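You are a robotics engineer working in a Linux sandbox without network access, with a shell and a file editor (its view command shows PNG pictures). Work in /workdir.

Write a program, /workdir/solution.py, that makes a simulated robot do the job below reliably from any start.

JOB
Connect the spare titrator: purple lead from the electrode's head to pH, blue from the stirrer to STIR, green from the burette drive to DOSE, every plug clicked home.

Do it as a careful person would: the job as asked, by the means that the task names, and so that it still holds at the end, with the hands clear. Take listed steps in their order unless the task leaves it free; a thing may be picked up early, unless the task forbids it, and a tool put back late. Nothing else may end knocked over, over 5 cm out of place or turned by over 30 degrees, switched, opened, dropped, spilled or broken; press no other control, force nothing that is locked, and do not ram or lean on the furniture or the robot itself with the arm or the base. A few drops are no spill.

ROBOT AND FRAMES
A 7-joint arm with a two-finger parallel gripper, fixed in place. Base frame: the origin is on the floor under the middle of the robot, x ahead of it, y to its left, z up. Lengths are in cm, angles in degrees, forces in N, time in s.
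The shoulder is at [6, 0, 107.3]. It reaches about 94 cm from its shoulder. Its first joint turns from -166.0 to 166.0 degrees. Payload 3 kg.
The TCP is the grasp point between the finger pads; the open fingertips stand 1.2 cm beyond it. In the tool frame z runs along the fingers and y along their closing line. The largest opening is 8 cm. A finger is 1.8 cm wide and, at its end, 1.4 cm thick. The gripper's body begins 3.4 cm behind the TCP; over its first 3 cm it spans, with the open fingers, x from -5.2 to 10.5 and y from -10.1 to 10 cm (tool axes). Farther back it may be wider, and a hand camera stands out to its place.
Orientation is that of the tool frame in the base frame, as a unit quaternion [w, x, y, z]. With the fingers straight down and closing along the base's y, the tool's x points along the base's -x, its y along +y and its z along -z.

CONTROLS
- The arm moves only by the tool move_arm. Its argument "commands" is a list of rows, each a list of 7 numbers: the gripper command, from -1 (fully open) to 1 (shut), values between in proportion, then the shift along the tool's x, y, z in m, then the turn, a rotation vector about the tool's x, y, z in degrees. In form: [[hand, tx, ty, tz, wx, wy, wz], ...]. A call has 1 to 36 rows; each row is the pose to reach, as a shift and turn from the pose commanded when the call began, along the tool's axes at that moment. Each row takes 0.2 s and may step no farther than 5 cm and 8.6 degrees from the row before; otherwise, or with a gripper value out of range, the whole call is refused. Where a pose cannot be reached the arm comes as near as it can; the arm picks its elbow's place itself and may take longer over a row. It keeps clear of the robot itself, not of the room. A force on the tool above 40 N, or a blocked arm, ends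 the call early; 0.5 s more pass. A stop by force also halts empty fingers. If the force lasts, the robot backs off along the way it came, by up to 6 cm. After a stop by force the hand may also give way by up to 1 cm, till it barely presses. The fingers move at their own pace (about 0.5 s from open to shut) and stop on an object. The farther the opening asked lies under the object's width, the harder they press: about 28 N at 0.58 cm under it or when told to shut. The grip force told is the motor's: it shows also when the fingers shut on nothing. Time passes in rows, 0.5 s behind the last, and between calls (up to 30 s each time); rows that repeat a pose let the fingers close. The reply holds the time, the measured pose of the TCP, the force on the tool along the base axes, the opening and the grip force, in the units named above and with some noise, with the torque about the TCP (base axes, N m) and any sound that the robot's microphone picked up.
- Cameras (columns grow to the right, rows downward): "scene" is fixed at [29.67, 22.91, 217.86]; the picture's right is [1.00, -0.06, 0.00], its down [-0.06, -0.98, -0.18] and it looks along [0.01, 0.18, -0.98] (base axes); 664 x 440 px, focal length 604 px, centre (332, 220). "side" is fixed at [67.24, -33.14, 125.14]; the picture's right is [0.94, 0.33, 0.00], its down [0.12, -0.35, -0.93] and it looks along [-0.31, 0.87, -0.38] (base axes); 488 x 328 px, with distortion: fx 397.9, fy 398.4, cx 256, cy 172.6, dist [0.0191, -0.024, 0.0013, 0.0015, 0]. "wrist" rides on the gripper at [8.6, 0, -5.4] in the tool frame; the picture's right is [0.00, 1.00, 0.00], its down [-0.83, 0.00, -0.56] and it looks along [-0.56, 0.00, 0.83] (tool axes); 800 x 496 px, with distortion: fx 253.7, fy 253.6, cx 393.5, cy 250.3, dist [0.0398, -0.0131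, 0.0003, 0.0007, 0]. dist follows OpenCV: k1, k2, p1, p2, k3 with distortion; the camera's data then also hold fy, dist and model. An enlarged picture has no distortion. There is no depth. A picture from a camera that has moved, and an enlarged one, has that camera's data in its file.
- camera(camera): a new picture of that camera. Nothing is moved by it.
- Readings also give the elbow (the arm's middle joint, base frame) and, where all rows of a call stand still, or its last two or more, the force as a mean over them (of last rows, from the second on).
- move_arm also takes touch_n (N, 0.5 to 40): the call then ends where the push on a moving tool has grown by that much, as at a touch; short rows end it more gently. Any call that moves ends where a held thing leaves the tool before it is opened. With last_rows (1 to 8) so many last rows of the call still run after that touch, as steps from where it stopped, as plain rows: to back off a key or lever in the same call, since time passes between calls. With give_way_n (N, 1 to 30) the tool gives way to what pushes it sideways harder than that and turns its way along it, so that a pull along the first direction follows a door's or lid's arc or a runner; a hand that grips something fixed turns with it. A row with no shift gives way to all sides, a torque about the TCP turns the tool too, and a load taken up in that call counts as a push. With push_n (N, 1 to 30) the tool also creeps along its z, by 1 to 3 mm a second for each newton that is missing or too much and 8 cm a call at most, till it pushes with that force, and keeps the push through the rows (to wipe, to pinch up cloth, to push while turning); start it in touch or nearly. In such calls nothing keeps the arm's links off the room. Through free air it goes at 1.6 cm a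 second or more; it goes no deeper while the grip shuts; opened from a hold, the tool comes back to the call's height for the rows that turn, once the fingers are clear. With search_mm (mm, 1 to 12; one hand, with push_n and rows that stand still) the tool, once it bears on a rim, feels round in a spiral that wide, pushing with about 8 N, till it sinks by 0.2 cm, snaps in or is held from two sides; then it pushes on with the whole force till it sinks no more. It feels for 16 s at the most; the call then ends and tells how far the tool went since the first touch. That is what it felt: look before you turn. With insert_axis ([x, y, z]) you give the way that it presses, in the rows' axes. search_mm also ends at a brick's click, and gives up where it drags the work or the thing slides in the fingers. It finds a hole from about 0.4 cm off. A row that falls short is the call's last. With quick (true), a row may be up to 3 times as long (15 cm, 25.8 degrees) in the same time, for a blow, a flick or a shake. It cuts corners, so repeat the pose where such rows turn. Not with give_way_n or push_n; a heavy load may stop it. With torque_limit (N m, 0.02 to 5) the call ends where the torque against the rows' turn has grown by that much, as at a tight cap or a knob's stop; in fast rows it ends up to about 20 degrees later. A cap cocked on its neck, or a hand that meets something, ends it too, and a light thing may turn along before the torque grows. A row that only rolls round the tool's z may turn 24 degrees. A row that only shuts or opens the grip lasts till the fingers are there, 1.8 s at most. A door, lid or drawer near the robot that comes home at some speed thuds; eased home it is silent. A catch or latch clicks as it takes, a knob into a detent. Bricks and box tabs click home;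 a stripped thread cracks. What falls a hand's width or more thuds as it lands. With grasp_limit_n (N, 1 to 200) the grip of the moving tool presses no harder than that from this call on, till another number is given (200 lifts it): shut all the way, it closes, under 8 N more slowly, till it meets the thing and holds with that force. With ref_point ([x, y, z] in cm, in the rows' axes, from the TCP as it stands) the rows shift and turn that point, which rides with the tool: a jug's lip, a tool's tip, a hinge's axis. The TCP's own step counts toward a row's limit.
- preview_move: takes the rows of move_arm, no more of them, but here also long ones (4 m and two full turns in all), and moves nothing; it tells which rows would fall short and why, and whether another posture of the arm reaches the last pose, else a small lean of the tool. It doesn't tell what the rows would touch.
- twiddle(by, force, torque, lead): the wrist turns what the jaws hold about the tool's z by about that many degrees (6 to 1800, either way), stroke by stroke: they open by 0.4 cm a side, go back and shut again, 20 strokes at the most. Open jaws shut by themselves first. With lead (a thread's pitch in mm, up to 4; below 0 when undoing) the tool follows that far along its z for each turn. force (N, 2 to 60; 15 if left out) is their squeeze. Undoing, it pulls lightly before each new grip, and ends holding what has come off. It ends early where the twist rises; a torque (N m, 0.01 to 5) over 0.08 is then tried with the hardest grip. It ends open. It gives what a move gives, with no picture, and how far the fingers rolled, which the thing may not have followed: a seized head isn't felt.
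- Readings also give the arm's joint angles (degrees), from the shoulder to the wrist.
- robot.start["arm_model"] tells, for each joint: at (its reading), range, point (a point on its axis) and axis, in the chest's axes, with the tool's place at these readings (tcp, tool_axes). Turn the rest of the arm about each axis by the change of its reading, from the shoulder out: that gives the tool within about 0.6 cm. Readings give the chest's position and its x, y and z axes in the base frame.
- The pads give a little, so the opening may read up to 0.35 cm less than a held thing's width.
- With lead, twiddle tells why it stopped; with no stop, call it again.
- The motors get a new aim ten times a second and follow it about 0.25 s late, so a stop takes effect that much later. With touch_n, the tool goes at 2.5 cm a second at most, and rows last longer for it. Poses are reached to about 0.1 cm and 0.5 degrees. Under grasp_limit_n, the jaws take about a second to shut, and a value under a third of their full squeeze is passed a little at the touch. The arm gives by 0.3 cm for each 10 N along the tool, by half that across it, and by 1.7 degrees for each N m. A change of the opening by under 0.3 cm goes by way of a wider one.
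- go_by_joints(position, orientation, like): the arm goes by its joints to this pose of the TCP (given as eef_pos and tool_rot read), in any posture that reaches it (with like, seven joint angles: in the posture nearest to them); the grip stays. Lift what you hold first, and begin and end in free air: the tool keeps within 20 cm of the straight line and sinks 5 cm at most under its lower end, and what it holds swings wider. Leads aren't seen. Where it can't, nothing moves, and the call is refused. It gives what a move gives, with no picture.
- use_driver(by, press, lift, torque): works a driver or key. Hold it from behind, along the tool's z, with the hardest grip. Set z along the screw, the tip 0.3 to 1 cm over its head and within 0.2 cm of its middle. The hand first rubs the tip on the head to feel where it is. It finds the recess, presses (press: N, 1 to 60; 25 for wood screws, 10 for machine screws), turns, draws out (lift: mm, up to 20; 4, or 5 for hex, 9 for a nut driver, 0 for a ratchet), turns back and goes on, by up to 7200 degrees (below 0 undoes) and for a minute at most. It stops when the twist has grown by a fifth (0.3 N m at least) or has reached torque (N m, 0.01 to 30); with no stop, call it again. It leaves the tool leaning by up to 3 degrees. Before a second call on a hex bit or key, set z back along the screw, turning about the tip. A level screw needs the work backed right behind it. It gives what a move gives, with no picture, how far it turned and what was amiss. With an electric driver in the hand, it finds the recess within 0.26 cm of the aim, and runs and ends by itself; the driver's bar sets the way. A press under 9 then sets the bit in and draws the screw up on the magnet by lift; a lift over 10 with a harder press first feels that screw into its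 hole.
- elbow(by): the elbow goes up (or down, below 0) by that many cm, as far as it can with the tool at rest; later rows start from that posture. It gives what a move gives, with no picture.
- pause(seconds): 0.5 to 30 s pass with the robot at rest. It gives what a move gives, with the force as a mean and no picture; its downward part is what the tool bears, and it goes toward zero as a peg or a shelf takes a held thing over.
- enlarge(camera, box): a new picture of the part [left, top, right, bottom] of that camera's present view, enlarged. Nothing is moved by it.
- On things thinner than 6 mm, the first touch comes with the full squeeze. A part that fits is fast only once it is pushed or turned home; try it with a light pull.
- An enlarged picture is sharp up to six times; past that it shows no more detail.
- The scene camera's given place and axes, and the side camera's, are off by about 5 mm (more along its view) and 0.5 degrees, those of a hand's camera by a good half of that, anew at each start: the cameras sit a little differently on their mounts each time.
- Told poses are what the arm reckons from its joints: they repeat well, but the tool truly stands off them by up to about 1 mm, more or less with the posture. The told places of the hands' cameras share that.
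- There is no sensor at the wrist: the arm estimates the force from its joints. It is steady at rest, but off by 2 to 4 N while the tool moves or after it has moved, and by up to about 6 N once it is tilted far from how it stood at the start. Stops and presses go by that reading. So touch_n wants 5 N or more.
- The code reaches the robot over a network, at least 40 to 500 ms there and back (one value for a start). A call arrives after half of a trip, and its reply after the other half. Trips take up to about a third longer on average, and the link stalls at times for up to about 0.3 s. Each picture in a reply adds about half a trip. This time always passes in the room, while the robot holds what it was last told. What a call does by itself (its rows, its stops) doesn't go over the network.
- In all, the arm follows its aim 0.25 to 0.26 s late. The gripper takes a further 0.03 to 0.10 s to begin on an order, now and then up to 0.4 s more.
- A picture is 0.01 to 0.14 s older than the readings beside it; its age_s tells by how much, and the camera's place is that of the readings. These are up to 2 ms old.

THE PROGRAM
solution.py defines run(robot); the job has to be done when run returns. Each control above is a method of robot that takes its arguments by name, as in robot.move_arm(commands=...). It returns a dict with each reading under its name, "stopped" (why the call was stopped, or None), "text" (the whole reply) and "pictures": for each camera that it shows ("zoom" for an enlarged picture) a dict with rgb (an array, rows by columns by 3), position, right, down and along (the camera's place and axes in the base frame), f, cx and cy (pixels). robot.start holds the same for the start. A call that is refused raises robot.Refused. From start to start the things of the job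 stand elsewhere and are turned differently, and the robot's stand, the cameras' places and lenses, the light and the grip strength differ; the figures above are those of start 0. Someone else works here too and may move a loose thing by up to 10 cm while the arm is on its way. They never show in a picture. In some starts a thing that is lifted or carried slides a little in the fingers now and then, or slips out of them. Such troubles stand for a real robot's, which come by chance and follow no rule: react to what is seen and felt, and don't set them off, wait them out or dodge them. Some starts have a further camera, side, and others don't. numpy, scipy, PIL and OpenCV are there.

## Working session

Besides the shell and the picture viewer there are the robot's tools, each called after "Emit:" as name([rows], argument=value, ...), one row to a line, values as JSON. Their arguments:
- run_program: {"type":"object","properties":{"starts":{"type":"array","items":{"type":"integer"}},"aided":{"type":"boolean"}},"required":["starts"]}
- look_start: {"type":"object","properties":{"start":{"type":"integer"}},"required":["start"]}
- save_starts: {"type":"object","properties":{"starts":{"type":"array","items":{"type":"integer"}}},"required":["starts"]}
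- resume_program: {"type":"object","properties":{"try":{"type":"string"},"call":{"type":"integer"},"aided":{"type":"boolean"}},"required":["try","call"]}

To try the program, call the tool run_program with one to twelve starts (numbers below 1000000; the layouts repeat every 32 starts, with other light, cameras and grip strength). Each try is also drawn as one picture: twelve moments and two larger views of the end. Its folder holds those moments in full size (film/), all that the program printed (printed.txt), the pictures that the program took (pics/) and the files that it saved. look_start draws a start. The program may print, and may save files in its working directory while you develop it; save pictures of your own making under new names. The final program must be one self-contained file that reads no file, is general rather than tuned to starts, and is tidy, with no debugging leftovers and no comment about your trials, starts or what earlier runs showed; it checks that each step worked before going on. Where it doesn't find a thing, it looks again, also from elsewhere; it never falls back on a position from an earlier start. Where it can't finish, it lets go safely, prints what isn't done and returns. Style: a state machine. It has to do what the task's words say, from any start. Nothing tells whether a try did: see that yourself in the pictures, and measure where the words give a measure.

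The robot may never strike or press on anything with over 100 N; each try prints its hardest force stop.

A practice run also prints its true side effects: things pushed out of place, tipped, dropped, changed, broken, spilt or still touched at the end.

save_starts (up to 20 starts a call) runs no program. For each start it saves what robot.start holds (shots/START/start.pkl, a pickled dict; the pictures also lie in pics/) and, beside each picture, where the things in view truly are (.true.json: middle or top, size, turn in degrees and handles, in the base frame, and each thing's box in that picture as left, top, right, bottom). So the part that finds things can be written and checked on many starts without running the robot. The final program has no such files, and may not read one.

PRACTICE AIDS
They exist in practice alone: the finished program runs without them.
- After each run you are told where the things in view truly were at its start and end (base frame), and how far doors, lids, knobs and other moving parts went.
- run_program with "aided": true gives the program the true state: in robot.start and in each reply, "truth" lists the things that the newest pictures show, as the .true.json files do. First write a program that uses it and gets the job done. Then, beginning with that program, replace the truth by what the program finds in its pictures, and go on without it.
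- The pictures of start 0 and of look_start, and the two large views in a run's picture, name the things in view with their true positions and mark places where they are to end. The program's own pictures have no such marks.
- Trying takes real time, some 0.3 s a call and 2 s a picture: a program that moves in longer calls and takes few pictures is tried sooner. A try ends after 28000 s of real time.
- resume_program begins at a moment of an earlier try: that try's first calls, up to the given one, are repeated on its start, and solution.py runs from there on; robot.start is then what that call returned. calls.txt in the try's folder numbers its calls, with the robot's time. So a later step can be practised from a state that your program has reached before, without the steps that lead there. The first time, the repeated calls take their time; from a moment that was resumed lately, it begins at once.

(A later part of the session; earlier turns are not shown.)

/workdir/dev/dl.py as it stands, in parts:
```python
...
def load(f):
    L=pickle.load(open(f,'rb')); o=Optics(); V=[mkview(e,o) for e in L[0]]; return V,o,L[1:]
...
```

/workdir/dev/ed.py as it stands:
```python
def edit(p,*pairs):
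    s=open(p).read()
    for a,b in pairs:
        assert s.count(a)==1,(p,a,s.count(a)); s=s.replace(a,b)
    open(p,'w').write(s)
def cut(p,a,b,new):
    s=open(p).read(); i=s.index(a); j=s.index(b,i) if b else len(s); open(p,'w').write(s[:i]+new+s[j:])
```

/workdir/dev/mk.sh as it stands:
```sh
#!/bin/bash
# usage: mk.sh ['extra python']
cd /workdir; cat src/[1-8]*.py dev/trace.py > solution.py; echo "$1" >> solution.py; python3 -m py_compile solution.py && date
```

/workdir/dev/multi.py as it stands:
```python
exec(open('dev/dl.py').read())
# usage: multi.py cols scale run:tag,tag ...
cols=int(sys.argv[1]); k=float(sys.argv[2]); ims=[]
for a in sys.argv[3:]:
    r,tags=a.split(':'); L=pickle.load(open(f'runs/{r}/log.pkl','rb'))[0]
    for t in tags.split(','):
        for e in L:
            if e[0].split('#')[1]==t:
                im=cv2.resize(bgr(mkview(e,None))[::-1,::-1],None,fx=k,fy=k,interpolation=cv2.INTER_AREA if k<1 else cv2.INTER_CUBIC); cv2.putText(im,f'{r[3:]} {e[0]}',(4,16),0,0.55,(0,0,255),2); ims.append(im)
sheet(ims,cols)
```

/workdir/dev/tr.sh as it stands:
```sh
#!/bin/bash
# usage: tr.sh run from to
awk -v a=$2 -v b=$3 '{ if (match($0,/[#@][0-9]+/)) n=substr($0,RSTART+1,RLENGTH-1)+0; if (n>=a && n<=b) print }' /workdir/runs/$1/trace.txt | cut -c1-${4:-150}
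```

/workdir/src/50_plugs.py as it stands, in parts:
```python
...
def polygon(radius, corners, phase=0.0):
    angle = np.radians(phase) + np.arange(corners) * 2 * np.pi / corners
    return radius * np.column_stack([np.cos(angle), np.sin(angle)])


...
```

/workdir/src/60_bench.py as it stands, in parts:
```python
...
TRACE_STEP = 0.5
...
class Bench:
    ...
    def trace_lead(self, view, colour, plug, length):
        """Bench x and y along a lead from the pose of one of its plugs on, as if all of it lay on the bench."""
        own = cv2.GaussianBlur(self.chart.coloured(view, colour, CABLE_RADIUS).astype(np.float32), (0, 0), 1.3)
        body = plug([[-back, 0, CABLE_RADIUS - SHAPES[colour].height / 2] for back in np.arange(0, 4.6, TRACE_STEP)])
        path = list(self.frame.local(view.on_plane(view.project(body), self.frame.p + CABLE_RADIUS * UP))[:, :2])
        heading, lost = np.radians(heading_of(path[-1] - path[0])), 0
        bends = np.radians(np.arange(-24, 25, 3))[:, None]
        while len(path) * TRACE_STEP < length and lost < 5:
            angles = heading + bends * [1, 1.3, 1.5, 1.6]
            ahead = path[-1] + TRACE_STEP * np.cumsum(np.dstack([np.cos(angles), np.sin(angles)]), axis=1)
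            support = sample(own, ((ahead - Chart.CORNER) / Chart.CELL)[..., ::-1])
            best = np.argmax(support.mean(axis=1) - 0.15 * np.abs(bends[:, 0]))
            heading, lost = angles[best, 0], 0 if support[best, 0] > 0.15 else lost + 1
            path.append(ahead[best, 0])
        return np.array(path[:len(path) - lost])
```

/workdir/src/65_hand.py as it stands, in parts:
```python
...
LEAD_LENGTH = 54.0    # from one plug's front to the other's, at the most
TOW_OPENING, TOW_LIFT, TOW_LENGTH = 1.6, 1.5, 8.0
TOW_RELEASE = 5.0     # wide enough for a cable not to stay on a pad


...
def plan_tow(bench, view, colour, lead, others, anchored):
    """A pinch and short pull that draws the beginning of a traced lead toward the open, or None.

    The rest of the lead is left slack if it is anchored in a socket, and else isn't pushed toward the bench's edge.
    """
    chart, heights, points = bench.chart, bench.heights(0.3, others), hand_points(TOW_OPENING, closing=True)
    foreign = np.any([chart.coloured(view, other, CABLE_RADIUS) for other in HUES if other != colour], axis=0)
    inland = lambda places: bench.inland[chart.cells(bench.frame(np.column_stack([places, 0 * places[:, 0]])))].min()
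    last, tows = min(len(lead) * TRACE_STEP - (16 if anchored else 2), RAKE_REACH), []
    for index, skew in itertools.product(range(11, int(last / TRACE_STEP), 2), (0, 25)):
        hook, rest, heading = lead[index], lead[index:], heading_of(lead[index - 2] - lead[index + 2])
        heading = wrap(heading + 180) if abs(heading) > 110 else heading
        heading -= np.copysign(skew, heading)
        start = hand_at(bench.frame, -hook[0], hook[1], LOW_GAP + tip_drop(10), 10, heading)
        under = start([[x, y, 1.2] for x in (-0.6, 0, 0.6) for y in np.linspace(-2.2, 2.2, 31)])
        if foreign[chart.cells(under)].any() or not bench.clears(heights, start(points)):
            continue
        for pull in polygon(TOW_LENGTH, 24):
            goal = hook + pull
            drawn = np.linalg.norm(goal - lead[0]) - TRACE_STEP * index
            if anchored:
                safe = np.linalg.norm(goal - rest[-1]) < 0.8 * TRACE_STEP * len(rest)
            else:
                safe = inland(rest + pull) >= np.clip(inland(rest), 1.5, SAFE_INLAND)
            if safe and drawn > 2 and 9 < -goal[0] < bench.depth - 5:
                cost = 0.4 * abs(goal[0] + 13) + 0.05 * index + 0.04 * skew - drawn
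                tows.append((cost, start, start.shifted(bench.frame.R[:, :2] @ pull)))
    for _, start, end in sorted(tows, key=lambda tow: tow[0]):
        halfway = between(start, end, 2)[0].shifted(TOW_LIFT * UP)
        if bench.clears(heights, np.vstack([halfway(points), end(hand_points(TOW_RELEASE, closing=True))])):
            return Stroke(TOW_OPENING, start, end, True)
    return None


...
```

Emit:
run_program(starts=[245,249,250,251,252,253,254,255])

```text
start 245: the program ran to its end; ended at 1074 s after 646 calls; force stops 0; side effects: none; picture: runs/070_start245/film.png
truly, at the start (base frame, cm): green lead middle [40.0, 30.8, 74.3]; green plug middle [22.4, 44.8, 74.6], turned 51.0 degrees; green plug middle [57.3, 16.5, 74.6], turned -129.0 degrees; blue lead middle [36.4, 48.6, 74.3]; blue plug middle [23.1, 67.0, 74.7], turned 35.0 degrees; blue plug middle [49.3, 30.0, 74.7], turned -144.0 degrees; purple lead middle [38.8, 39.7, 74.3]; purple plug middle [17.7, 52.0, 74.7], turned 59.0 degrees; purple plug middle [59.8, 27.1, 74.7], turned -121.0 degrees
truly, at the end (base frame, cm): green lead middle [49.9, 24.4, 76.6]; green plug middle [51.4, 38.7, 79.0], turned -45.0 degrees; green plug middle [63.8, 26.3, 79.0], turned -45.0 degrees; blue lead middle [19.7, 46.4, 69.8]; blue plug middle [32.2, 58.3, 79.0], turned 142.0 degrees; blue plug middle [16.0, 43.0, 50.0], turned 63.0 degrees; purple lead middle [34.3, 54.2, 84.3]; purple plug middle [37.0, 63.1, 94.5], turned -36.0 degrees; purple plug middle [44.2, 45.8, 79.0], turned -48.0 degrees; green case middle [70.9, 3.1, 74.8], turned -51.0 degrees; tin middle [76.9, 9.1, 74.8], turned -30.0 degrees
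truly, parts that move: mailer left inner wall turns from 90 (shut) to 0 (open) degrees: 0 at the start, 0 to 0 on the way, 0 at the end; mailer left wall top turns from 90 (shut) to 0 (open) degrees: 0 at the start, 0 to 0 on the way, 0 at the end; mailer left outer wall turns from 90 (shut) to 0 (open) degrees: 0 at the start, 0 to 0 on the way, 0 at the end; mailer left back ear turns from 90 (shut) to 0 (open) degrees: 0 at the start, 0 to 0 on the way, 0 at the end
Not done: the blue lead isn't home in STIR.
 | pH@15 mvp@26 OK | head@54 mvg@65 loc mea(#73 short;JOINTS) gra lif car aim ins bac(JOINTS) car aim INS rel che | rrer@105 rakb@107 rakb@114 rakb@121 mvg@137 mvg@153 rakb@160(#163 touch) rakb@166 mvg@181 loc | STIR@186 loc tow@196 loc tow@214 loc tow@232 loc tow@250 loc | rrer@258 loc mea gra(#266 touch) fum rakb@270 mvb@286 loc mea gra lif car aim ins(#307 touch;feel;#309 touch) bac car aim INS rel che | STIR@323 loc tow@333 loc tow@351 loc tow@369 loc tow@387 loc | rive@395 OK | DOSE@416 rakg@418 rakg@431 loc tow@446(#449 touch) loc tow@458 OK ins che che che che che ins | STIR@497 loc tow@507 loc tow@525 loc tow@543 loc tow@561 loc | STIR@569 loc tow@579(#582 touch) loc tow@597 loc tow@615 loc tow@633(#635 short;#636 short;#638 short;#639 short) loc unw(JOINTS) loc ins fin rep cpu 101 MB 426 plugged [1, 1, 1, 0, 1, 1]

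start 249: the program ran to its end; ended at 336 s after 224 calls; force stops 0; side effects: none; picture: runs/070_start249/film.png
truly, at the start (base frame, cm): green lead middle [19.5, 36.2, 74.3]; green plug middle [5.1, 53.4, 74.6], turned 39.0 degrees; green plug middle [33.6, 18.7, 74.6], turned -141.0 degrees; blue lead middle [19.3, 56.3, 74.3]; blue plug middle [3.1, 72.3, 74.7], turned 45.0 degrees; blue plug middle [35.1, 40.1, 74.7], turned -135.0 degrees; purple lead middle [17.9, 50.2, 74.3]; purple plug middle [-0.1, 66.8, 74.7], turned 47.0 degrees; purple plug middle [35.6, 33.3, 74.7], turned -133.0 degrees; tin middle [55.7, 16.1, 74.8], turned -30.0 degrees; green case middle [49.7, 10.1, 74.8], turned -51.0 degrees
truly, at the end (base frame, cm): green lead middle [27.1, 34.7, 76.4]; green plug middle [30.2, 45.8, 79.0], turned -45.0 degrees; green plug middle [42.6, 33.4, 79.0], turned -45.0 degrees; blue lead middle [13.8, 48.7, 76.4]; blue plug middle [10.9, 65.4, 79.0], turned -45.0 degrees; blue plug middle [26.9, 49.5, 79.0], turned -45.0 degrees; purple lead middle [16.2, 61.9, 86.1]; purple plug middle [15.8, 70.2, 94.5], turned -112.0 degrees; purple plug middle [23.2, 52.9, 79.0], turned -45.0 degrees; green case middle [49.7, 10.1, 74.8], turned -51.0 degrees; tin middle [55.7, 16.1, 74.8], turned -30.0 degrees
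truly, parts that move: mailer left inner wall turns from 90 (shut) to 0 (open) degrees: 0 at the start, 0 to 0 on the way, 0 at the end; mailer left wall top turns from 90 (shut) to 0 (open) degrees: 0 at the start, 0 to 0 on the way, 0 at the end; mailer left front ear turns from 90 (shut) to 0 (open) degrees: -0 at the start, -0 to -0 on the way, -0 at the end; mailer left outer wall turns from 90 (shut) to 0 (open) degrees: 0 at the start, 0 to 0 on the way, 0 at the end; mailer left back ear turns from 90 (shut) to 0 (open) degrees: 0 at the start, 0 to 0 on the way, 0 at the end
 | pH@19 mvp@30 OK | head@56 OK | rrer@80 rakb@82 mvb@97 OK | STIR@123 rakb@125 OK | rive@153 OK(#173 short;JOINTS) | DOSE@178 loc mea gra lif car(#189 the held thing left the tool; the commanded pose is now the me;thud) OK END cpu 24 MB 440 plugged [1, 1, 1, 1, 1, 1]

start 250: the program ran to its end; ended at 322 s after 206 calls; force stops 0; side effects: none; picture: runs/070_start250/film.png
truly, at the start (base frame, cm): green lead middle [40.0, 6.8, 74.3]; green plug middle [38.8, 29.2, 74.6], turned 3.0 degrees; green plug middle [40.9, -15.6, 74.6], turned -177.0 degrees; blue lead middle [46.3, 21.3, 74.3]; blue plug middle [49.1, 43.8, 74.7], turned -8.0 degrees; blue plug middle [43.1, -1.2, 74.7], turned 172.0 degrees; purple lead middle [50.6, 20.9, 74.3]; purple plug middle [53.8, 45.2, 74.7], turned -8.0 degrees; purple plug middle [47.0, -3.3, 74.7], turned 172.0 degrees; white flask middle [33.9, -33.8, 74.9], turned -82.0 degrees; green case middle [42.3, -33.0, 74.8], turned -96.0 degrees; tin middle [50.8, -33.0, 74.8], turned -75.0 degrees
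truly, at the end (base frame, cm): green lead middle [42.6, -1.5, 76.4]; green plug middle [53.7, 6.0, 78.9], turned -90.0 degrees; green plug middle [53.8, -11.5, 79.0], turned -90.0 degrees; blue lead middle [45.8, 17.4, 77.9]; blue plug middle [54.0, 33.4, 79.0], turned -88.0 degrees; blue plug middle [54.0, 11.0, 79.0], turned -89.0 degrees; purple lead middle [55.0, 27.1, 86.1]; purple plug middle [60.8, 33.5, 94.5], turned -158.0 degrees; purple plug middle [53.8, 16.0, 79.0], turned -90.0 degrees; green case middle [42.3, -33.0, 74.8], turned -96.0 degrees; tin middle [50.8, -33.0, 74.8], turned -75.0 degrees
truly, parts that move: mailer left inner wall turns from 90 (shut) to 0 (open) degrees: 0 at the start, 0 to 0 on the way, 0 at the end; mailer left wall top turns from 90 (shut) to 0 (open) degrees: 0 at the start, 0 to 0 on the way, 0 at the end; mailer left outer wall turns from 90 (shut) to 0 (open) degrees: 0 at the start, 0 to 0 on the way, 0 at the end; mailer left front ear turns from 90 (shut) to 0 (open) degrees: -0 at the start, -0 to -0 on the way, -0 at the end; mailer left back ear turns from 90 (shut) to 0 (open) degrees: 0 at the start, 0 to 0 on the way, 0 at the end
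 | pH@15 mvp@26 OK | head@52 mvp@64 OK(#90 short;JOINTS) | rrer@94 mvb@104(#107 touch) OK | STIR@130 OK | rive@152 OK | DOSE@173 loc mea gra lif car aim ins(#188 touch;feel;snap) rel che END cpu 23 MB 426 plugged [1, 1, 1, 1, 1, 1]

start 251: the program ran to its end; ended at 267 s after 187 calls; force stops 0; side effects: none; picture: runs/070_start251/film.png
truly, at the start (base frame, cm): green lead middle [55.1, 2.3, 74.3]; green plug middle [55.6, 24.7, 74.6], turned -1.0 degrees; green plug middle [54.8, -20.2, 74.6], turned -179.0 degrees; blue lead middle [55.2, 13.0, 74.4]; blue plug middle [50.9, 35.2, 74.7], turned 8.0 degrees; blue plug middle [57.7, -9.5, 74.7], turned 180.0 degrees; purple lead middle [63.9, 12.8, 74.3]; purple plug middle [63.4, 37.3, 74.7], turned 0.0 degrees; purple plug middle [63.8, -11.7, 74.7], turned -180.0 degrees; head thumb nut middle [55.8, 49.5, 74.8], turned -90.0 degrees; square titrant bottle middle [64.3, 48.5, 78.4], turned -90.0 degrees
truly, at the end (base frame, cm): green lead middle [58.6, -4.7, 76.4]; green plug middle [68.7, 1.0, 79.0], turned -90.0 degrees; green plug middle [68.7, -16.5, 79.0], turned -90.0 degrees; blue lead middle [59.2, 14.5, 76.5]; blue plug middle [69.0, 28.5, 79.0], turned -90.0 degrees; blue plug middle [69.0, 6.0, 79.0], turned -90.0 degrees; purple lead middle [70.4, 22.7, 86.0]; purple plug middle [75.8, 28.5, 94.5], turned -101.0 degrees; purple plug middle [68.8, 11.0, 79.0], turned -90.0 degrees; green case middle [57.3, -38.0, 74.8], turned -96.0 degrees; tin middle [65.8, -38.0, 74.8], turned -75.0 degrees
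truly, parts that move: mailer left inner wall turns from 90 (shut) to 0 (open) degrees: 0 at the start, 0 to 0 on the way, 0 at the end; mailer left wall top turns from 90 (shut) to 0 (open) degrees: 0 at the start, 0 to 0 on the way, 0 at the end; mailer left outer wall turns from 90 (shut) to 0 (open) degrees: 0 at the start, 0 to 0 on the way, 0 at the end; mailer left front ear turns from 90 (shut) to 0 (open) degrees: -0 at the start, -0 to -0 on the way, -0 at the end; mailer left back ear turns from 90 (shut) to 0 (open) degrees: 0 at the start, 0 to 0 on the way, 0 at the end
 | pH@15 mvb@25 mvp@41 OK | head@66 OK | rrer@90 OK | STIR@111 OK | rive@132 OK | DOSE@153 OK END cpu 21 MB 426 plugged [1, 1, 1, 1, 1, 1]

start 252: the program ran to its end; ended at 279 s after 192 calls; force stops 0; side effects: none; picture: runs/070_start252/film.png
truly, at the start (base frame, cm): green lead middle [54.5, 16.2, 74.3]; green plug middle [53.4, 38.6, 74.6], turned 2.0 degrees; green plug middle [55.3, -6.2, 74.6], turned -178.0 degrees; blue lead middle [59.8, 26.9, 74.4]; blue plug middle [55.8, 49.1, 74.7], turned 8.0 degrees; blue plug middle [68.7, 6.5, 74.7], turned -140.0 degrees; purple lead middle [61.9, 11.3, 74.3]; purple plug middle [61.9, 35.7, 74.7], turned 0.0 degrees; purple plug middle [60.5, -13.2, 74.7], turned 178.0 degrees
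truly, at the end (base frame, cm): green lead middle [57.4, 2.1, 76.5]; green plug middle [68.8, 11.0, 79.0], turned -90.0 degrees; green plug middle [68.7, -6.5, 79.0], turned -90.0 degrees; blue lead middle [61.4, 26.5, 77.0]; blue plug middle [69.0, 38.5, 79.0], turned 81.0 degrees; blue plug middle [69.0, 16.0, 79.0], turned 91.0 degrees; purple lead middle [69.9, 31.6, 84.5]; purple plug middle [75.8, 38.5, 94.5], turned 6.0 degrees; purple plug middle [68.8, 21.0, 79.0], turned -90.0 degrees; green case middle [57.3, -28.0, 74.8], turned -96.0 degrees; tin middle [65.8, -28.0, 74.8], turned -75.0 degrees
truly, parts that move: mailer left inner wall turns from 90 (shut) to 0 (open) degrees: 0 at the start, 0 to 0 on the way, 0 at the end; mailer left wall top turns from 90 (shut) to 0 (open) degrees: 0 at the start, 0 to 0 on the way, 0 at the end; mailer left outer wall turns from 90 (shut) to 0 (open) degrees: 0 at the start, 0 to 0 on the way, 0 at the end; mailer left back ear turns from 90 (shut) to 0 (open) degrees: 0 at the start, 0 to 0 on the way, 0 at the end; mailer left front ear turns from 90 (shut) to 0 (open) degrees: -0 at the start, -0 to -0 on the way, -0 at the end
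 | pH@15 mvp@26 OK | head@52 OK | rrer@76 OK | STIR@96 mvb@109 OK | rive@137 OK | DOSE@158 OK END cpu 20 MB 426 plugged [1, 1, 1, 1, 1, 1]

start 253: the program ran to its end; ended at 338 s after 190 calls; force stops 0; side effects: none; picture: runs/070_start253/film.png
truly, at the start (base frame, cm): green lead middle [24.6, 37.0, 74.3]; green plug middle [7.5, 51.6, 74.6], turned 49.0 degrees; green plug middle [41.5, 22.2, 74.6], turned -131.0 degrees; blue lead middle [16.4, 52.6, 74.3]; blue plug middle [-1.3, 66.5, 74.7], turned 51.0 degrees; blue plug middle [32.9, 37.6, 74.7], turned -143.0 degrees; purple lead middle [25.9, 46.2, 74.4]; purple plug middle [6.6, 59.2, 74.7], turned 78.0 degrees; purple plug middle [44.1, 30.3, 74.7], turned -125.0 degrees
truly, at the end (base frame, cm): green lead middle [35.6, 31.5, 76.5]; green plug middle [37.3, 45.8, 79.0], turned -45.0 degrees; green plug middle [49.7, 33.4, 79.0], turned -45.0 degrees; blue lead middle [19.8, 52.7, 77.1]; blue plug middle [18.0, 65.4, 79.0], turned -45.0 degrees; blue plug middle [33.9, 49.5, 79.0], turned 135.0 degrees; purple lead middle [22.8, 61.1, 84.9]; purple plug middle [22.8, 70.2, 94.5], turned -24.0 degrees; purple plug middle [30.2, 52.9, 78.9], turned -45.0 degrees; green case middle [56.8, 10.1, 74.8], turned -51.0 degrees; tin middle [62.8, 16.1, 74.8], turned -30.0 degrees
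truly, parts that move: mailer left inner wall turns from 90 (shut) to 0 (open) degrees: 0 at the start, 0 to 0 on the way, 0 at the end; mailer left wall top turns from 90 (shut) to 0 (open) degrees: 0 at the start, 0 to 0 on the way, 0 at the end; mailer left outer wall turns from 90 (shut) to 0 (open) degrees: 0 at the start, 0 to 0 on the way, 0 at the end; mailer left front ear turns from 90 (shut) to 0 (open) degrees: -0 at the start, -0 to -0 on the way, -0 at the end; mailer left back ear turns from 90 (shut) to 0 (open) degrees: 0 at the start, 0 to 0 on the way, 0 at the end
 | pH@15 mvg@25 OK | head@53 mvp@63 OK | rrer@91 OK | STIR@113 OK | rive@135 OK | DOSE@156 OK END cpu 19 MB 426 plugged [1, 1, 1, 1, 1, 1]

start 254: the program ran to its end; ended at 290 s after 176 calls; force stops 0; side effects: none; picture: runs/070_start254/film.png
truly, at the start (base frame, cm): green lead middle [59.6, 9.0, 74.3]; green plug middle [58.6, 31.4, 74.6], turned 2.0 degrees; green plug middle [60.3, -13.5, 74.6], turned -178.0 degrees; blue lead middle [64.4, 15.9, 74.3]; blue plug middle [62.3, 38.5, 74.7], turned 5.0 degrees; blue plug middle [66.0, -6.7, 74.7], turned -175.0 degrees; purple lead middle [70.9, 6.1, 74.3]; purple plug middle [68.7, 30.5, 74.7], turned 5.0 degrees; purple plug middle [72.7, -18.3, 74.7], turned -175.0 degrees
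truly, at the end (base frame, cm): green lead middle [63.6, 0.3, 76.3]; green plug middle [73.7, 6.0, 79.0], turned -90.0 degrees; green plug middle [73.7, -11.5, 79.0], turned -90.0 degrees; blue lead middle [64.3, 19.4, 76.5]; blue plug middle [74.0, 33.5, 79.0], turned -90.0 degrees; blue plug middle [74.0, 11.0, 79.0], turned -90.0 degrees; purple lead middle [75.4, 28.4, 85.7]; purple plug middle [80.8, 33.5, 94.5], turned 12.0 degrees; purple plug middle [73.8, 16.0, 79.0], turned -90.0 degrees; green case middle [62.3, -33.0, 74.8], turned -96.0 degrees; tin middle [70.8, -33.0, 74.8], turned -75.0 degrees
truly, parts that move: mailer left inner wall turns from 90 (shut) to 0 (open) degrees: 0 at the start, 0 to 0 on the way, 0 at the end; mailer left wall top turns from 90 (shut) to 0 (open) degrees: 0 at the start, 0 to 0 on the way, 0 at the end; mailer left outer wall turns from 90 (shut) to 0 (open) degrees: 0 at the start, 0 to 0 on the way, 0 at the end; mailer left back ear turns from 90 (shut) to 0 (open) degrees: 0 at the start, 0 to 0 on the way, 0 at the end; mailer left front ear turns from 90 (shut) to 0 (open) degrees: -0 at the start, -0 to -0 on the way, -0 at the end
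 | pH@15 mvp@27 OK | head@54 OK | rrer@78 OK | STIR@99 OK | rive@120 OK | DOSE@141 OK END cpu 18 MB 426 plugged [1, 1, 1, 1, 1, 1]

start 255: the program ran to its end; ended at 301 s after 175 calls; force stops 0; side effects: none; picture: runs/070_start255/film.png
truly, at the start (base frame, cm): green lead middle [57.2, -2.6, 74.3]; green plug middle [54.4, 19.7, 74.6], turned 5.0 degrees; green plug middle [59.9, -24.9, 74.6], turned -173.0 degrees; blue lead middle [57.9, 8.5, 74.3]; blue plug middle [56.8, 31.2, 74.7], turned 2.0 degrees; blue plug middle [57.8, -14.2, 74.7], turned 176.0 degrees; purple lead middle [62.9, 2.1, 74.3]; purple plug middle [61.0, 26.5, 74.7], turned 4.0 degrees; purple plug middle [64.3, -22.3, 74.7], turned -176.0 degrees; head thumb nut middle [55.8, 44.5, 74.8], turned -90.0 degrees; square titrant bottle middle [64.3, 43.5, 78.4], turned -90.0 degrees
truly, at the end (base frame, cm): green lead middle [58.6, -9.6, 76.3]; green plug middle [68.7, -4.0, 79.0], turned -90.0 degrees; green plug middle [68.7, -21.5, 79.0], turned -91.0 degrees; blue lead middle [59.2, 9.5, 76.5]; blue plug middle [69.0, 23.5, 79.0], turned -90.0 degrees; blue plug middle [69.0, 1.0, 79.0], turned -90.0 degrees; purple lead middle [69.5, 16.7, 86.7]; purple plug middle [75.8, 23.5, 94.5], turned 149.0 degrees; purple plug middle [68.8, 6.0, 79.0], turned -90.0 degrees; green case middle [57.3, -43.0, 74.8], turned -96.0 degrees; tin middle [65.8, -43.0, 74.8], turned -75.0 degrees
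truly, parts that move: mailer left inner wall turns from 90 (shut) to 0 (open) degrees: 0 at the start, 0 to 0 on the way, 0 at the end; mailer left wall top turns from 90 (shut) to 0 (open) degrees: 0 at the start, 0 to 0 on the way, 0 at the end; mailer left outer wall turns from 90 (shut) to 0 (open) degrees: 0 at the start, 0 to 0 on the way, 0 at the end; mailer left back ear turns from 90 (shut) to 0 (open) degrees: 0 at the start, 0 to 0 on the way, 0 at the end
 | pH@15 mvp@26 OK | head@52 OK | rrer@76 OK | STIR@97 OK | rive@118 OK | DOSE@140 OK END cpu 22 MB 426 plugged [1, 1, 1, 1, 1, 1]
```

View /workdir/runs/070_start245/film.png

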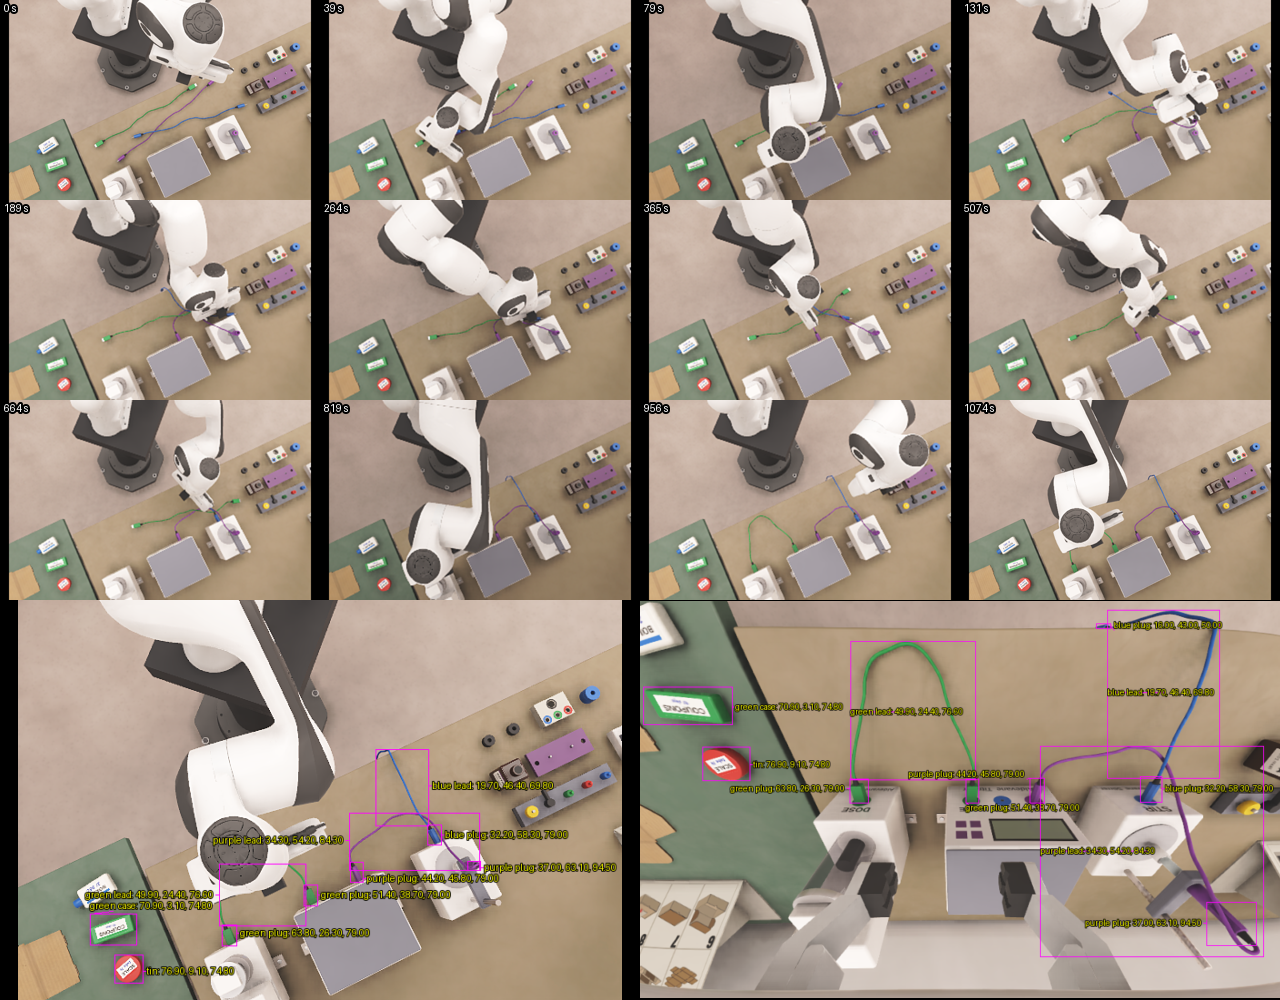

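```bash
cd /workdir && dev/tr.sh 070_start245 105 260 130 | grep -E 'plan_|^measure|^rake|^tow|^choose|stopp' ; python3 dev/multi.py 3 0.55 070_start245:17,56,107,114,121,128,144,160,166,172,188,204
```

```text
choose @105 the electrode's head 
     plan_rake plug u30.60 v0.15 z0.64 h77 -> op 3.0 u21.80 v3.08 z1.62 h0 => u21.80 v6.08 z1.62 h0
rake @107 the stirrer blue u30.60 v0.15 z0.64 h77
     plan_rake plug u30.29 v-0.25 z0.64 h67 -> op 7.6 u24.15 v3.50 z1.62 h0 => u24.15 v7.50 z1.62 h0
rake @114 the stirrer blue u30.29 v-0.25 z0.64 h67
     plan_rake plug u30.03 v0.01 z0.65 h70 -> op 3.0 u16.96 v3.19 z1.62 h0 => u16.96 v6.19 z1.62 h0
rake @121 the stirrer blue u30.03 v0.01 z0.65 h70
measure @128 the stirrer green u24.15 v7.15 z0.65 h86
     plan_spot green u24.00 v7.26 z0.57 h82 -> u20.95 v7.75 z0.65 h62
measure @144 the stirrer green u22.69 v7.00 z0.65 h77
     plan_spot green u22.50 v7.09 z0.62 h74 -> u22.54 v15.08 z0.65 h74
     plan_rake plug u23.27 v0.95 z0.64 h54 -> op 3.0 u19.84 v3.81 z1.62 h0 => u19.84 v6.81 z1.62 h0
rake @160 the stirrer blue u23.27 v0.95 z0.64 h54
   #163 t264 move 7 u19.83 v3.80 z2.17 h-0 F [0, 0, 5] w 2.97 [31, 44, 29, 115, -101, 22, 100]  stopped in row 6: the force on the
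     plan_rake plug u23.55 v0.95 z0.64 h54 -> op 0.0 u15.42 v4.96 z1.62 h0 => u15.42 v7.96 z1.62 h0
rake @166 the stirrer blue u23.55 v0.95 z0.64 h54
measure @173 the stirrer green u25.56 v13.03 z0.65 h94
     plan_spot green u25.66 v13.03 z0.60 h93 -> u25.66 v14.95 z0.65 h90
choose @186 the stirrer 
     plan_tow blue from [-22.7  11.5] len 26.0 -> u11.55 v17.21 z1.46 h-6 => u13.62 v9.48 z1.46 h-6
     plan_tow blue from [-21.8  18.4] len 33.0 -> u11.60 v21.21 z1.46 h-24 => u5.94 v15.55 z1.46 h-24
tow @196 STIR 
     plan_tow blue from [-23.   7.] len 26.5 -> u7.89 v17.58 z1.46 h9 => u13.55 v11.92 z1.46 h9
     plan_tow blue from [-21.6  -0. ] len 32.0 -> u8.42 v19.06 z1.46 h20 => u14.07 v13.41 z1.46 h20
     plan_tow blue from [-21.7  15.8] len 35.0 -> u7.17 v20.86 z1.46 h-23 => u1.51 v15.20 z1.46 h-23
     plan_tow blue from [-21.7  -7. ] len 38.5 -> u-1.56 v22.38 z1.46 h-82 => u2.44 v15.46 z1.46 h-82
tow @214 STIR 
     plan_tow blue from [-22.9   6. ] len 26.5 -> u8.12 v18.02 z1.46 h13 => u13.78 v12.36 z1.46 h13
     plan_tow blue from [-21.6  -0. ] len 32.0 -> u8.48 v19.05 z1.46 h19 => u14.13 v13.39 z1.46 h19
     plan_tow blue from [-21.7  15.7] len 35.0 -> u7.12 v20.78 z1.46 h-23 => u1.46 v15.13 z1.46 h-23
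     plan_tow blue from [-21.5  -7.1] len 38.5 -> u-1.63 v22.31 z1.46 h-82 => u2.37 v15.38 z1.46 h-82
tow @232 STIR 
     plan_tow blue from [-22.8   6.1] len 26.5 -> u8.21 v18.01 z1.46 h11 => u13.86 v12.35 z1.46 h11
     plan_tow blue from [-21.6  -0. ] len 32.0 -> u8.44 v19.03 z1.46 h20 => u14.09 v13.38 z1.46 h20
     plan_tow blue from [-21.7  15.7] len 35.0 -> u7.10 v20.78 z1.46 h-24 => u1.45 v15.13 z1.46 h-24
     plan_tow blue from [-21.7  -7.1] len 38.5 -> u-1.60 v22.38 z1.46 h-82 => u2.40 v15.46 z1.46 h-82
tow @250 STIR 
choose @258 STIR 
measure @260 the stirrer blue u20.50 v2.70 z0.65 h55
```

View /workdir/view/a.png

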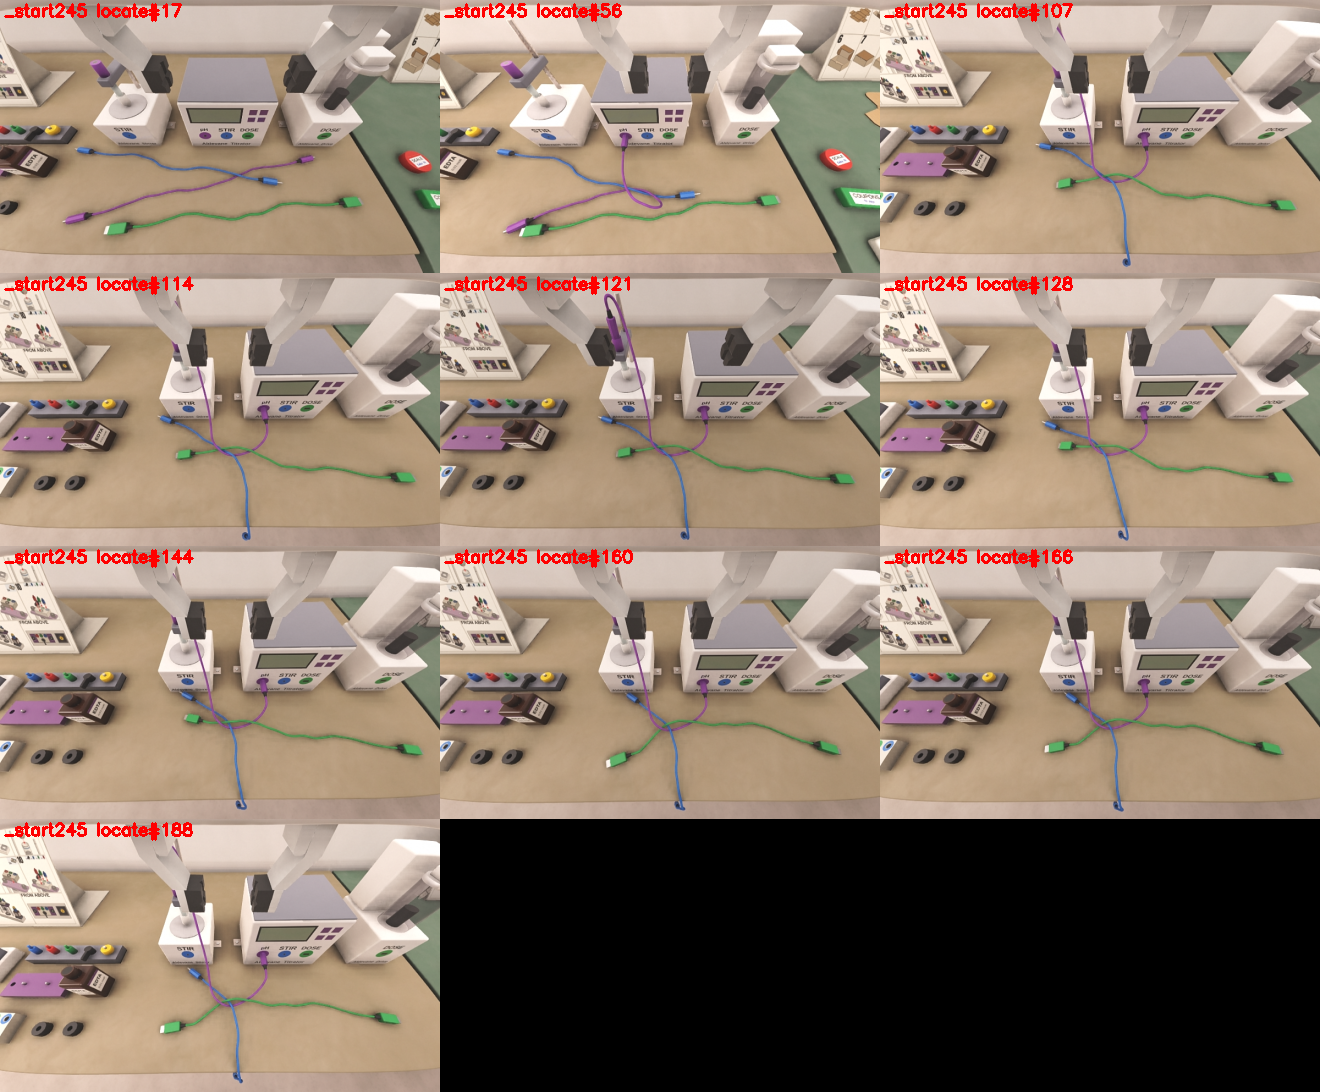

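```bash
cd /workdir && dev/tr.sh 070_start245 323 395 130 | grep -E 'plan_|^tow|^choose|stopp'; dev/tr.sh 070_start245 333 339 100
```

```text
choose @323 the stirrer 
     plan_tow blue from [-23.6  20.4] len 27.0 -> u22.53 v18.75 z1.46 h8 => u28.19 v13.10 z1.46 h8
     plan_tow blue from [-21.5  15.8] len 31.5 -> u22.21 v21.16 z1.46 h23 => u27.86 v15.50 z1.46 h23
     plan_tow blue from [-21.6   8.2] len 39.5 -> u13.55 v22.76 z1.46 h-77 => u17.55 v15.83 z1.46 h-77
tow @333 STIR 
     plan_tow blue from [-23.4  20.2] len 27.0 -> u22.47 v18.76 z1.46 h8 => u28.13 v13.10 z1.46 h8
     plan_tow blue from [-21.5  16. ] len 31.5 -> u22.20 v21.14 z1.46 h22 => u27.86 v15.49 z1.46 h22
     plan_tow blue from [-21.7   8.2] len 39.5 -> u13.57 v22.79 z1.46 h-77 => u17.57 v15.86 z1.46 h-77
tow @351 STIR 
     plan_tow blue from [-23.5  20.3] len 27.0 -> u22.56 v18.79 z1.46 h8 => u28.22 v13.13 z1.46 h8
     plan_tow blue from [-21.5  15.9] len 31.5 -> u22.21 v21.13 z1.46 h22 => u27.86 v15.47 z1.46 h22
     plan_tow blue from [-21.6   8.2] len 39.5 -> u13.52 v22.77 z1.46 h-77 => u17.52 v15.84 z1.46 h-77
tow @369 STIR 
     plan_tow blue from [-23.4  20.3] len 27.0 -> u22.58 v18.77 z1.46 h7 => u28.23 v13.11 z1.46 h7
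     plan_tow blue from [-21.7  16.2] len 31.0 -> u22.79 v18.71 z1.46 h14 => u28.45 v13.05 z1.46 h14
     plan_tow blue from [-21.6   7.8] len 40.0 -> u13.16 v22.73 z1.46 h-76 => u17.16 v15.80 z1.46 h-76
tow @387 STIR 
choose @395 STIR 
tow @333 STIR 
   #334 t557 move 12 u13.54 v23.98 z3.97 h-77 F [0, 0, 0] w 1.61 [113, 22, -38, 153, 17, 14, 92]   
   #335 t558 move 1 u13.54 v22.69 z2.58 h-77 F [0, -1, 0] w 1.61 [108, 25, -33, 150, 20, 12, 89]   
   #336 t560 move 7 u13.51 v22.73 z1.58 h-78 F [0, 1, 1] w 1.61 [105, 27, -30, 150, 22, 10, 89]   
   #337 t562 move 2 u13.51 v22.73 z1.59 h-78 F [0, 1, 1] w 0.0 [105, 27, -30, 150, 22, 10, 89]   
   #338 t567 move 24 u17.56 v15.91 z2.91 h-77 F [-1, 0, 0] w 0.0 [105, 32, -32, 136, 19, 20, 91]   
   #339 t568 move 1 u17.61 v15.90 z1.97 h-77 F [0, -1, 1] w 0.0 [104, 33, -30, 136, 20, 20, 90]   
```

```bash
cd /workdir && cat > /tmp/e3.py <<'E'
exec(open('dev/ed.py').read())
edit('src/60_bench.py',
('''        """Bench x and y along a lead from the pose of one of its plugs on, as if all of it lay on the bench."""
''','''        """Bench x and y along a lead from one of its plugs on, up to the bench's edge, as if all of it lay flat."""
'''),
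('''        while len(path) * TRACE_STEP < length and lost < 5:
''','''        while len(path) * TRACE_STEP < length and lost < 5 and -path[-1][0] < self.depth:
'''))
edit('src/65_hand.py',
('''TOW_OPENING, TOW_LIFT, TOW_LENGTH = 1.6, 1.5, 8.0
''','''TOW_OPENING, TOW_LIFT, TOW_LENGTH = 1.6, 1.5, 8.0
HAUL_LENGTHS = (8.0, 12.0, 16.0, 20.0)    # the pulls for a lead that hangs over the bench's edge
'''),
('''    """A pinch and short pull that draws the beginning of a traced lead toward the open, or None.
''','''    """A pinch and pull that draws the beginning of a traced lead toward the open or up on the bench, or None.
'''),
('''    for index, skew in itertools.product(range(11, int(last / TRACE_STEP), 2), (0, 25)):
''','''    hanging = -lead[0, 0] >= bench.depth
    pulls = np.vstack([polygon(length, 24) for length in (HAUL_LENGTHS if hanging else [TOW_LENGTH])])
    for index, skew in itertools.product(range(5 if hanging else 11, int(last / TRACE_STEP), 2), (0, 25)):
'''),
('''        for pull in polygon(TOW_LENGTH, 24):
''','''        for pull in pulls:
'''),
('''                cost = 0.4 * abs(goal[0] + 13) + 0.05 * index + 0.04 * skew - drawn
''','''                cost = 0.4 * abs(goal[0] + (9 if hanging else 13)) + 0.05 * index + 0.04 * skew - drawn
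'''))
E
python3 /tmp/e3.py && dev/mk.sh "RESUME=('070_start245',323); STOP=lambda j,n:n=='inspect' or (n=='locate' and j.socket.colour=='green'); MAXSTEPS=40"
```

```text
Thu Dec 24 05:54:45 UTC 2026
```

Emit:
resume_program(try="070_start245", call=323)

```text
start 245: the program ran to its end; ended at 687 s after 76 calls; force stops 0; side effects: none; picture: runs/071_start245/film.png
truly, at the start (base frame, cm): green lead middle [40.0, 30.8, 74.3]; green plug middle [22.4, 44.8, 74.6], turned 51.0 degrees; green plug middle [57.3, 16.5, 74.6], turned -129.0 degrees; blue lead middle [36.4, 48.6, 74.3]; blue plug middle [23.1, 67.0, 74.7], turned 35.0 degrees; blue plug middle [49.3, 30.0, 74.7], turned -144.0 degrees; purple lead middle [38.8, 39.7, 74.3]; purple plug middle [17.7, 52.0, 74.7], turned 59.0 degrees; purple plug middle [59.8, 27.1, 74.7], turned -121.0 degrees
truly, at the end (base frame, cm): green lead middle [33.8, 47.1, 76.7]; green plug middle [22.0, 64.5, 75.1], turned 29.0 degrees; green plug middle [45.3, 28.5, 74.6], turned -146.0 degrees; blue lead middle [19.9, 46.1, 69.7]; blue plug middle [32.2, 58.3, 78.9], turned 148.0 degrees; blue plug middle [16.4, 42.4, 49.9], turned 64.0 degrees; purple lead middle [34.5, 54.5, 84.1]; purple plug middle [37.0, 63.1, 94.5], turned -36.0 degrees; purple plug middle [44.2, 45.9, 79.1], turned -49.0 degrees; square titrant bottle middle [14.7, 69.2, 78.4], turned -45.0 degrees; head thumb nut middle [8.0, 63.9, 74.8], turned -45.0 degrees; vent filter middle [20.4, 75.9, 76.8], turned -45.0 degrees; head thumb nut middle [3.7, 68.1, 74.8], turned -45.0 degrees; valve lever middle [16.6, 78.2, 76.3], turned -45.0 degrees; green hose union middle [14.2, 82.1, 77.0], turned -45.0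 degrees; union holder middle [14.2, 82.1, 75.1], turned -45.0 degrees
truly, parts that move: mailer left inner wall turns from 90 (shut) to 0 (open) degrees: 0 at the start, 0 to 0 on the way, 0 at the end; mailer left wall top turns from 90 (shut) to 0 (open) degrees: 0 at the start, 0 to 0 on the way, 0 at the end
| STIR@323 loc tow@333 loc tow@351(#354 touch) loc tow@369(#372 touch) loc tow@387(#388 short;JOINTS;#394 touch) loc | rive@399 cpu 16 MB 209 plugged [1, 1, 1, 0, 0, 0]
```

```bash
cd /workdir && cat runs/071_start245/trace.txt | grep -E 'plan_|^measure|^rake|^tow|^choose|stopp' | cut -c1-140; python3 - <<'E'
import pickle
L=pickle.load(open('runs/071_start245/log.pkl','rb'))[0]
print([e[0] for e in L])
E
```

```text
choose @323 the stirrer 
     plan_tow blue from [-21.7  22. ] len 24.5 -> u22.62 v18.27 z1.46 h7 => u31.11 v9.79 z1.46 h7
     plan_tow blue from [-21.6  21.8] len 25.5 -> u23.91 v18.79 z1.46 h31 => u32.39 v10.30 z1.46 h31
tow @333 STIR 
     plan_tow blue from [-21.8  22.3] len 24.5 -> u22.59 v18.27 z1.46 h4 => u31.08 v9.78 z1.46 h4
     plan_tow blue from [-21.8  21.7] len 25.5 -> u23.52 v18.81 z1.46 h24 => u32.00 v10.32 z1.46 h24
tow @351 STIR 
   #354 t595 move 7 u23.44 v18.81 z1.71 h24 F [1, -1, 4] w 1.57 [97, 30, -13, 138, 56, 4, -39]  stopped in row 6: the force on the tool chan
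     plan_tow blue from [-21.8  22.5] len 24.5 -> u22.70 v18.31 z1.46 h4 => u31.19 v9.82 z1.46 h4
     plan_tow blue from [-21.5  22.3] len 25.0 -> u23.89 v18.41 z1.46 h22 => u32.37 v9.92 z1.46 h22
tow @369 STIR 
   #372 t631 move 7 u23.84 v18.36 z1.72 h23 F [1, 0, 2] w 1.65 [102, 32, -18, 136, 60, 6, -39]  stopped in row 7: the force on the tool chan
     plan_tow blue from [-21.8  22.6] len 24.5 -> u22.78 v18.30 z1.46 h5 => u31.27 v9.82 z1.46 h5
     plan_tow blue from [-21.5  22.2] len 25.0 -> u23.83 v18.40 z1.46 h22 => u32.32 v9.91 z1.46 h22
tow @387 STIR 
   #394 t675 move 7 u23.85 v18.38 z1.68 h23 F [0, 0, 2] w 1.65 [73, 29, -2, 141, -18, 0, 22]  stopped in row 7: the force on the tool change
choose @399 STIR 
['locate#325', 'locate#327', 'locate#329', 'locate#331', 'locate#333', 'locate#343', 'locate#345', 'locate#347', 'locate#349', 'locate#351', 'locate#361', 'locate#363', 'locate#365', 'locate#367', 'locate#369', 'locate#379', 'locate#381', 'locate#383', 'locate#385', 'locate#387']
```

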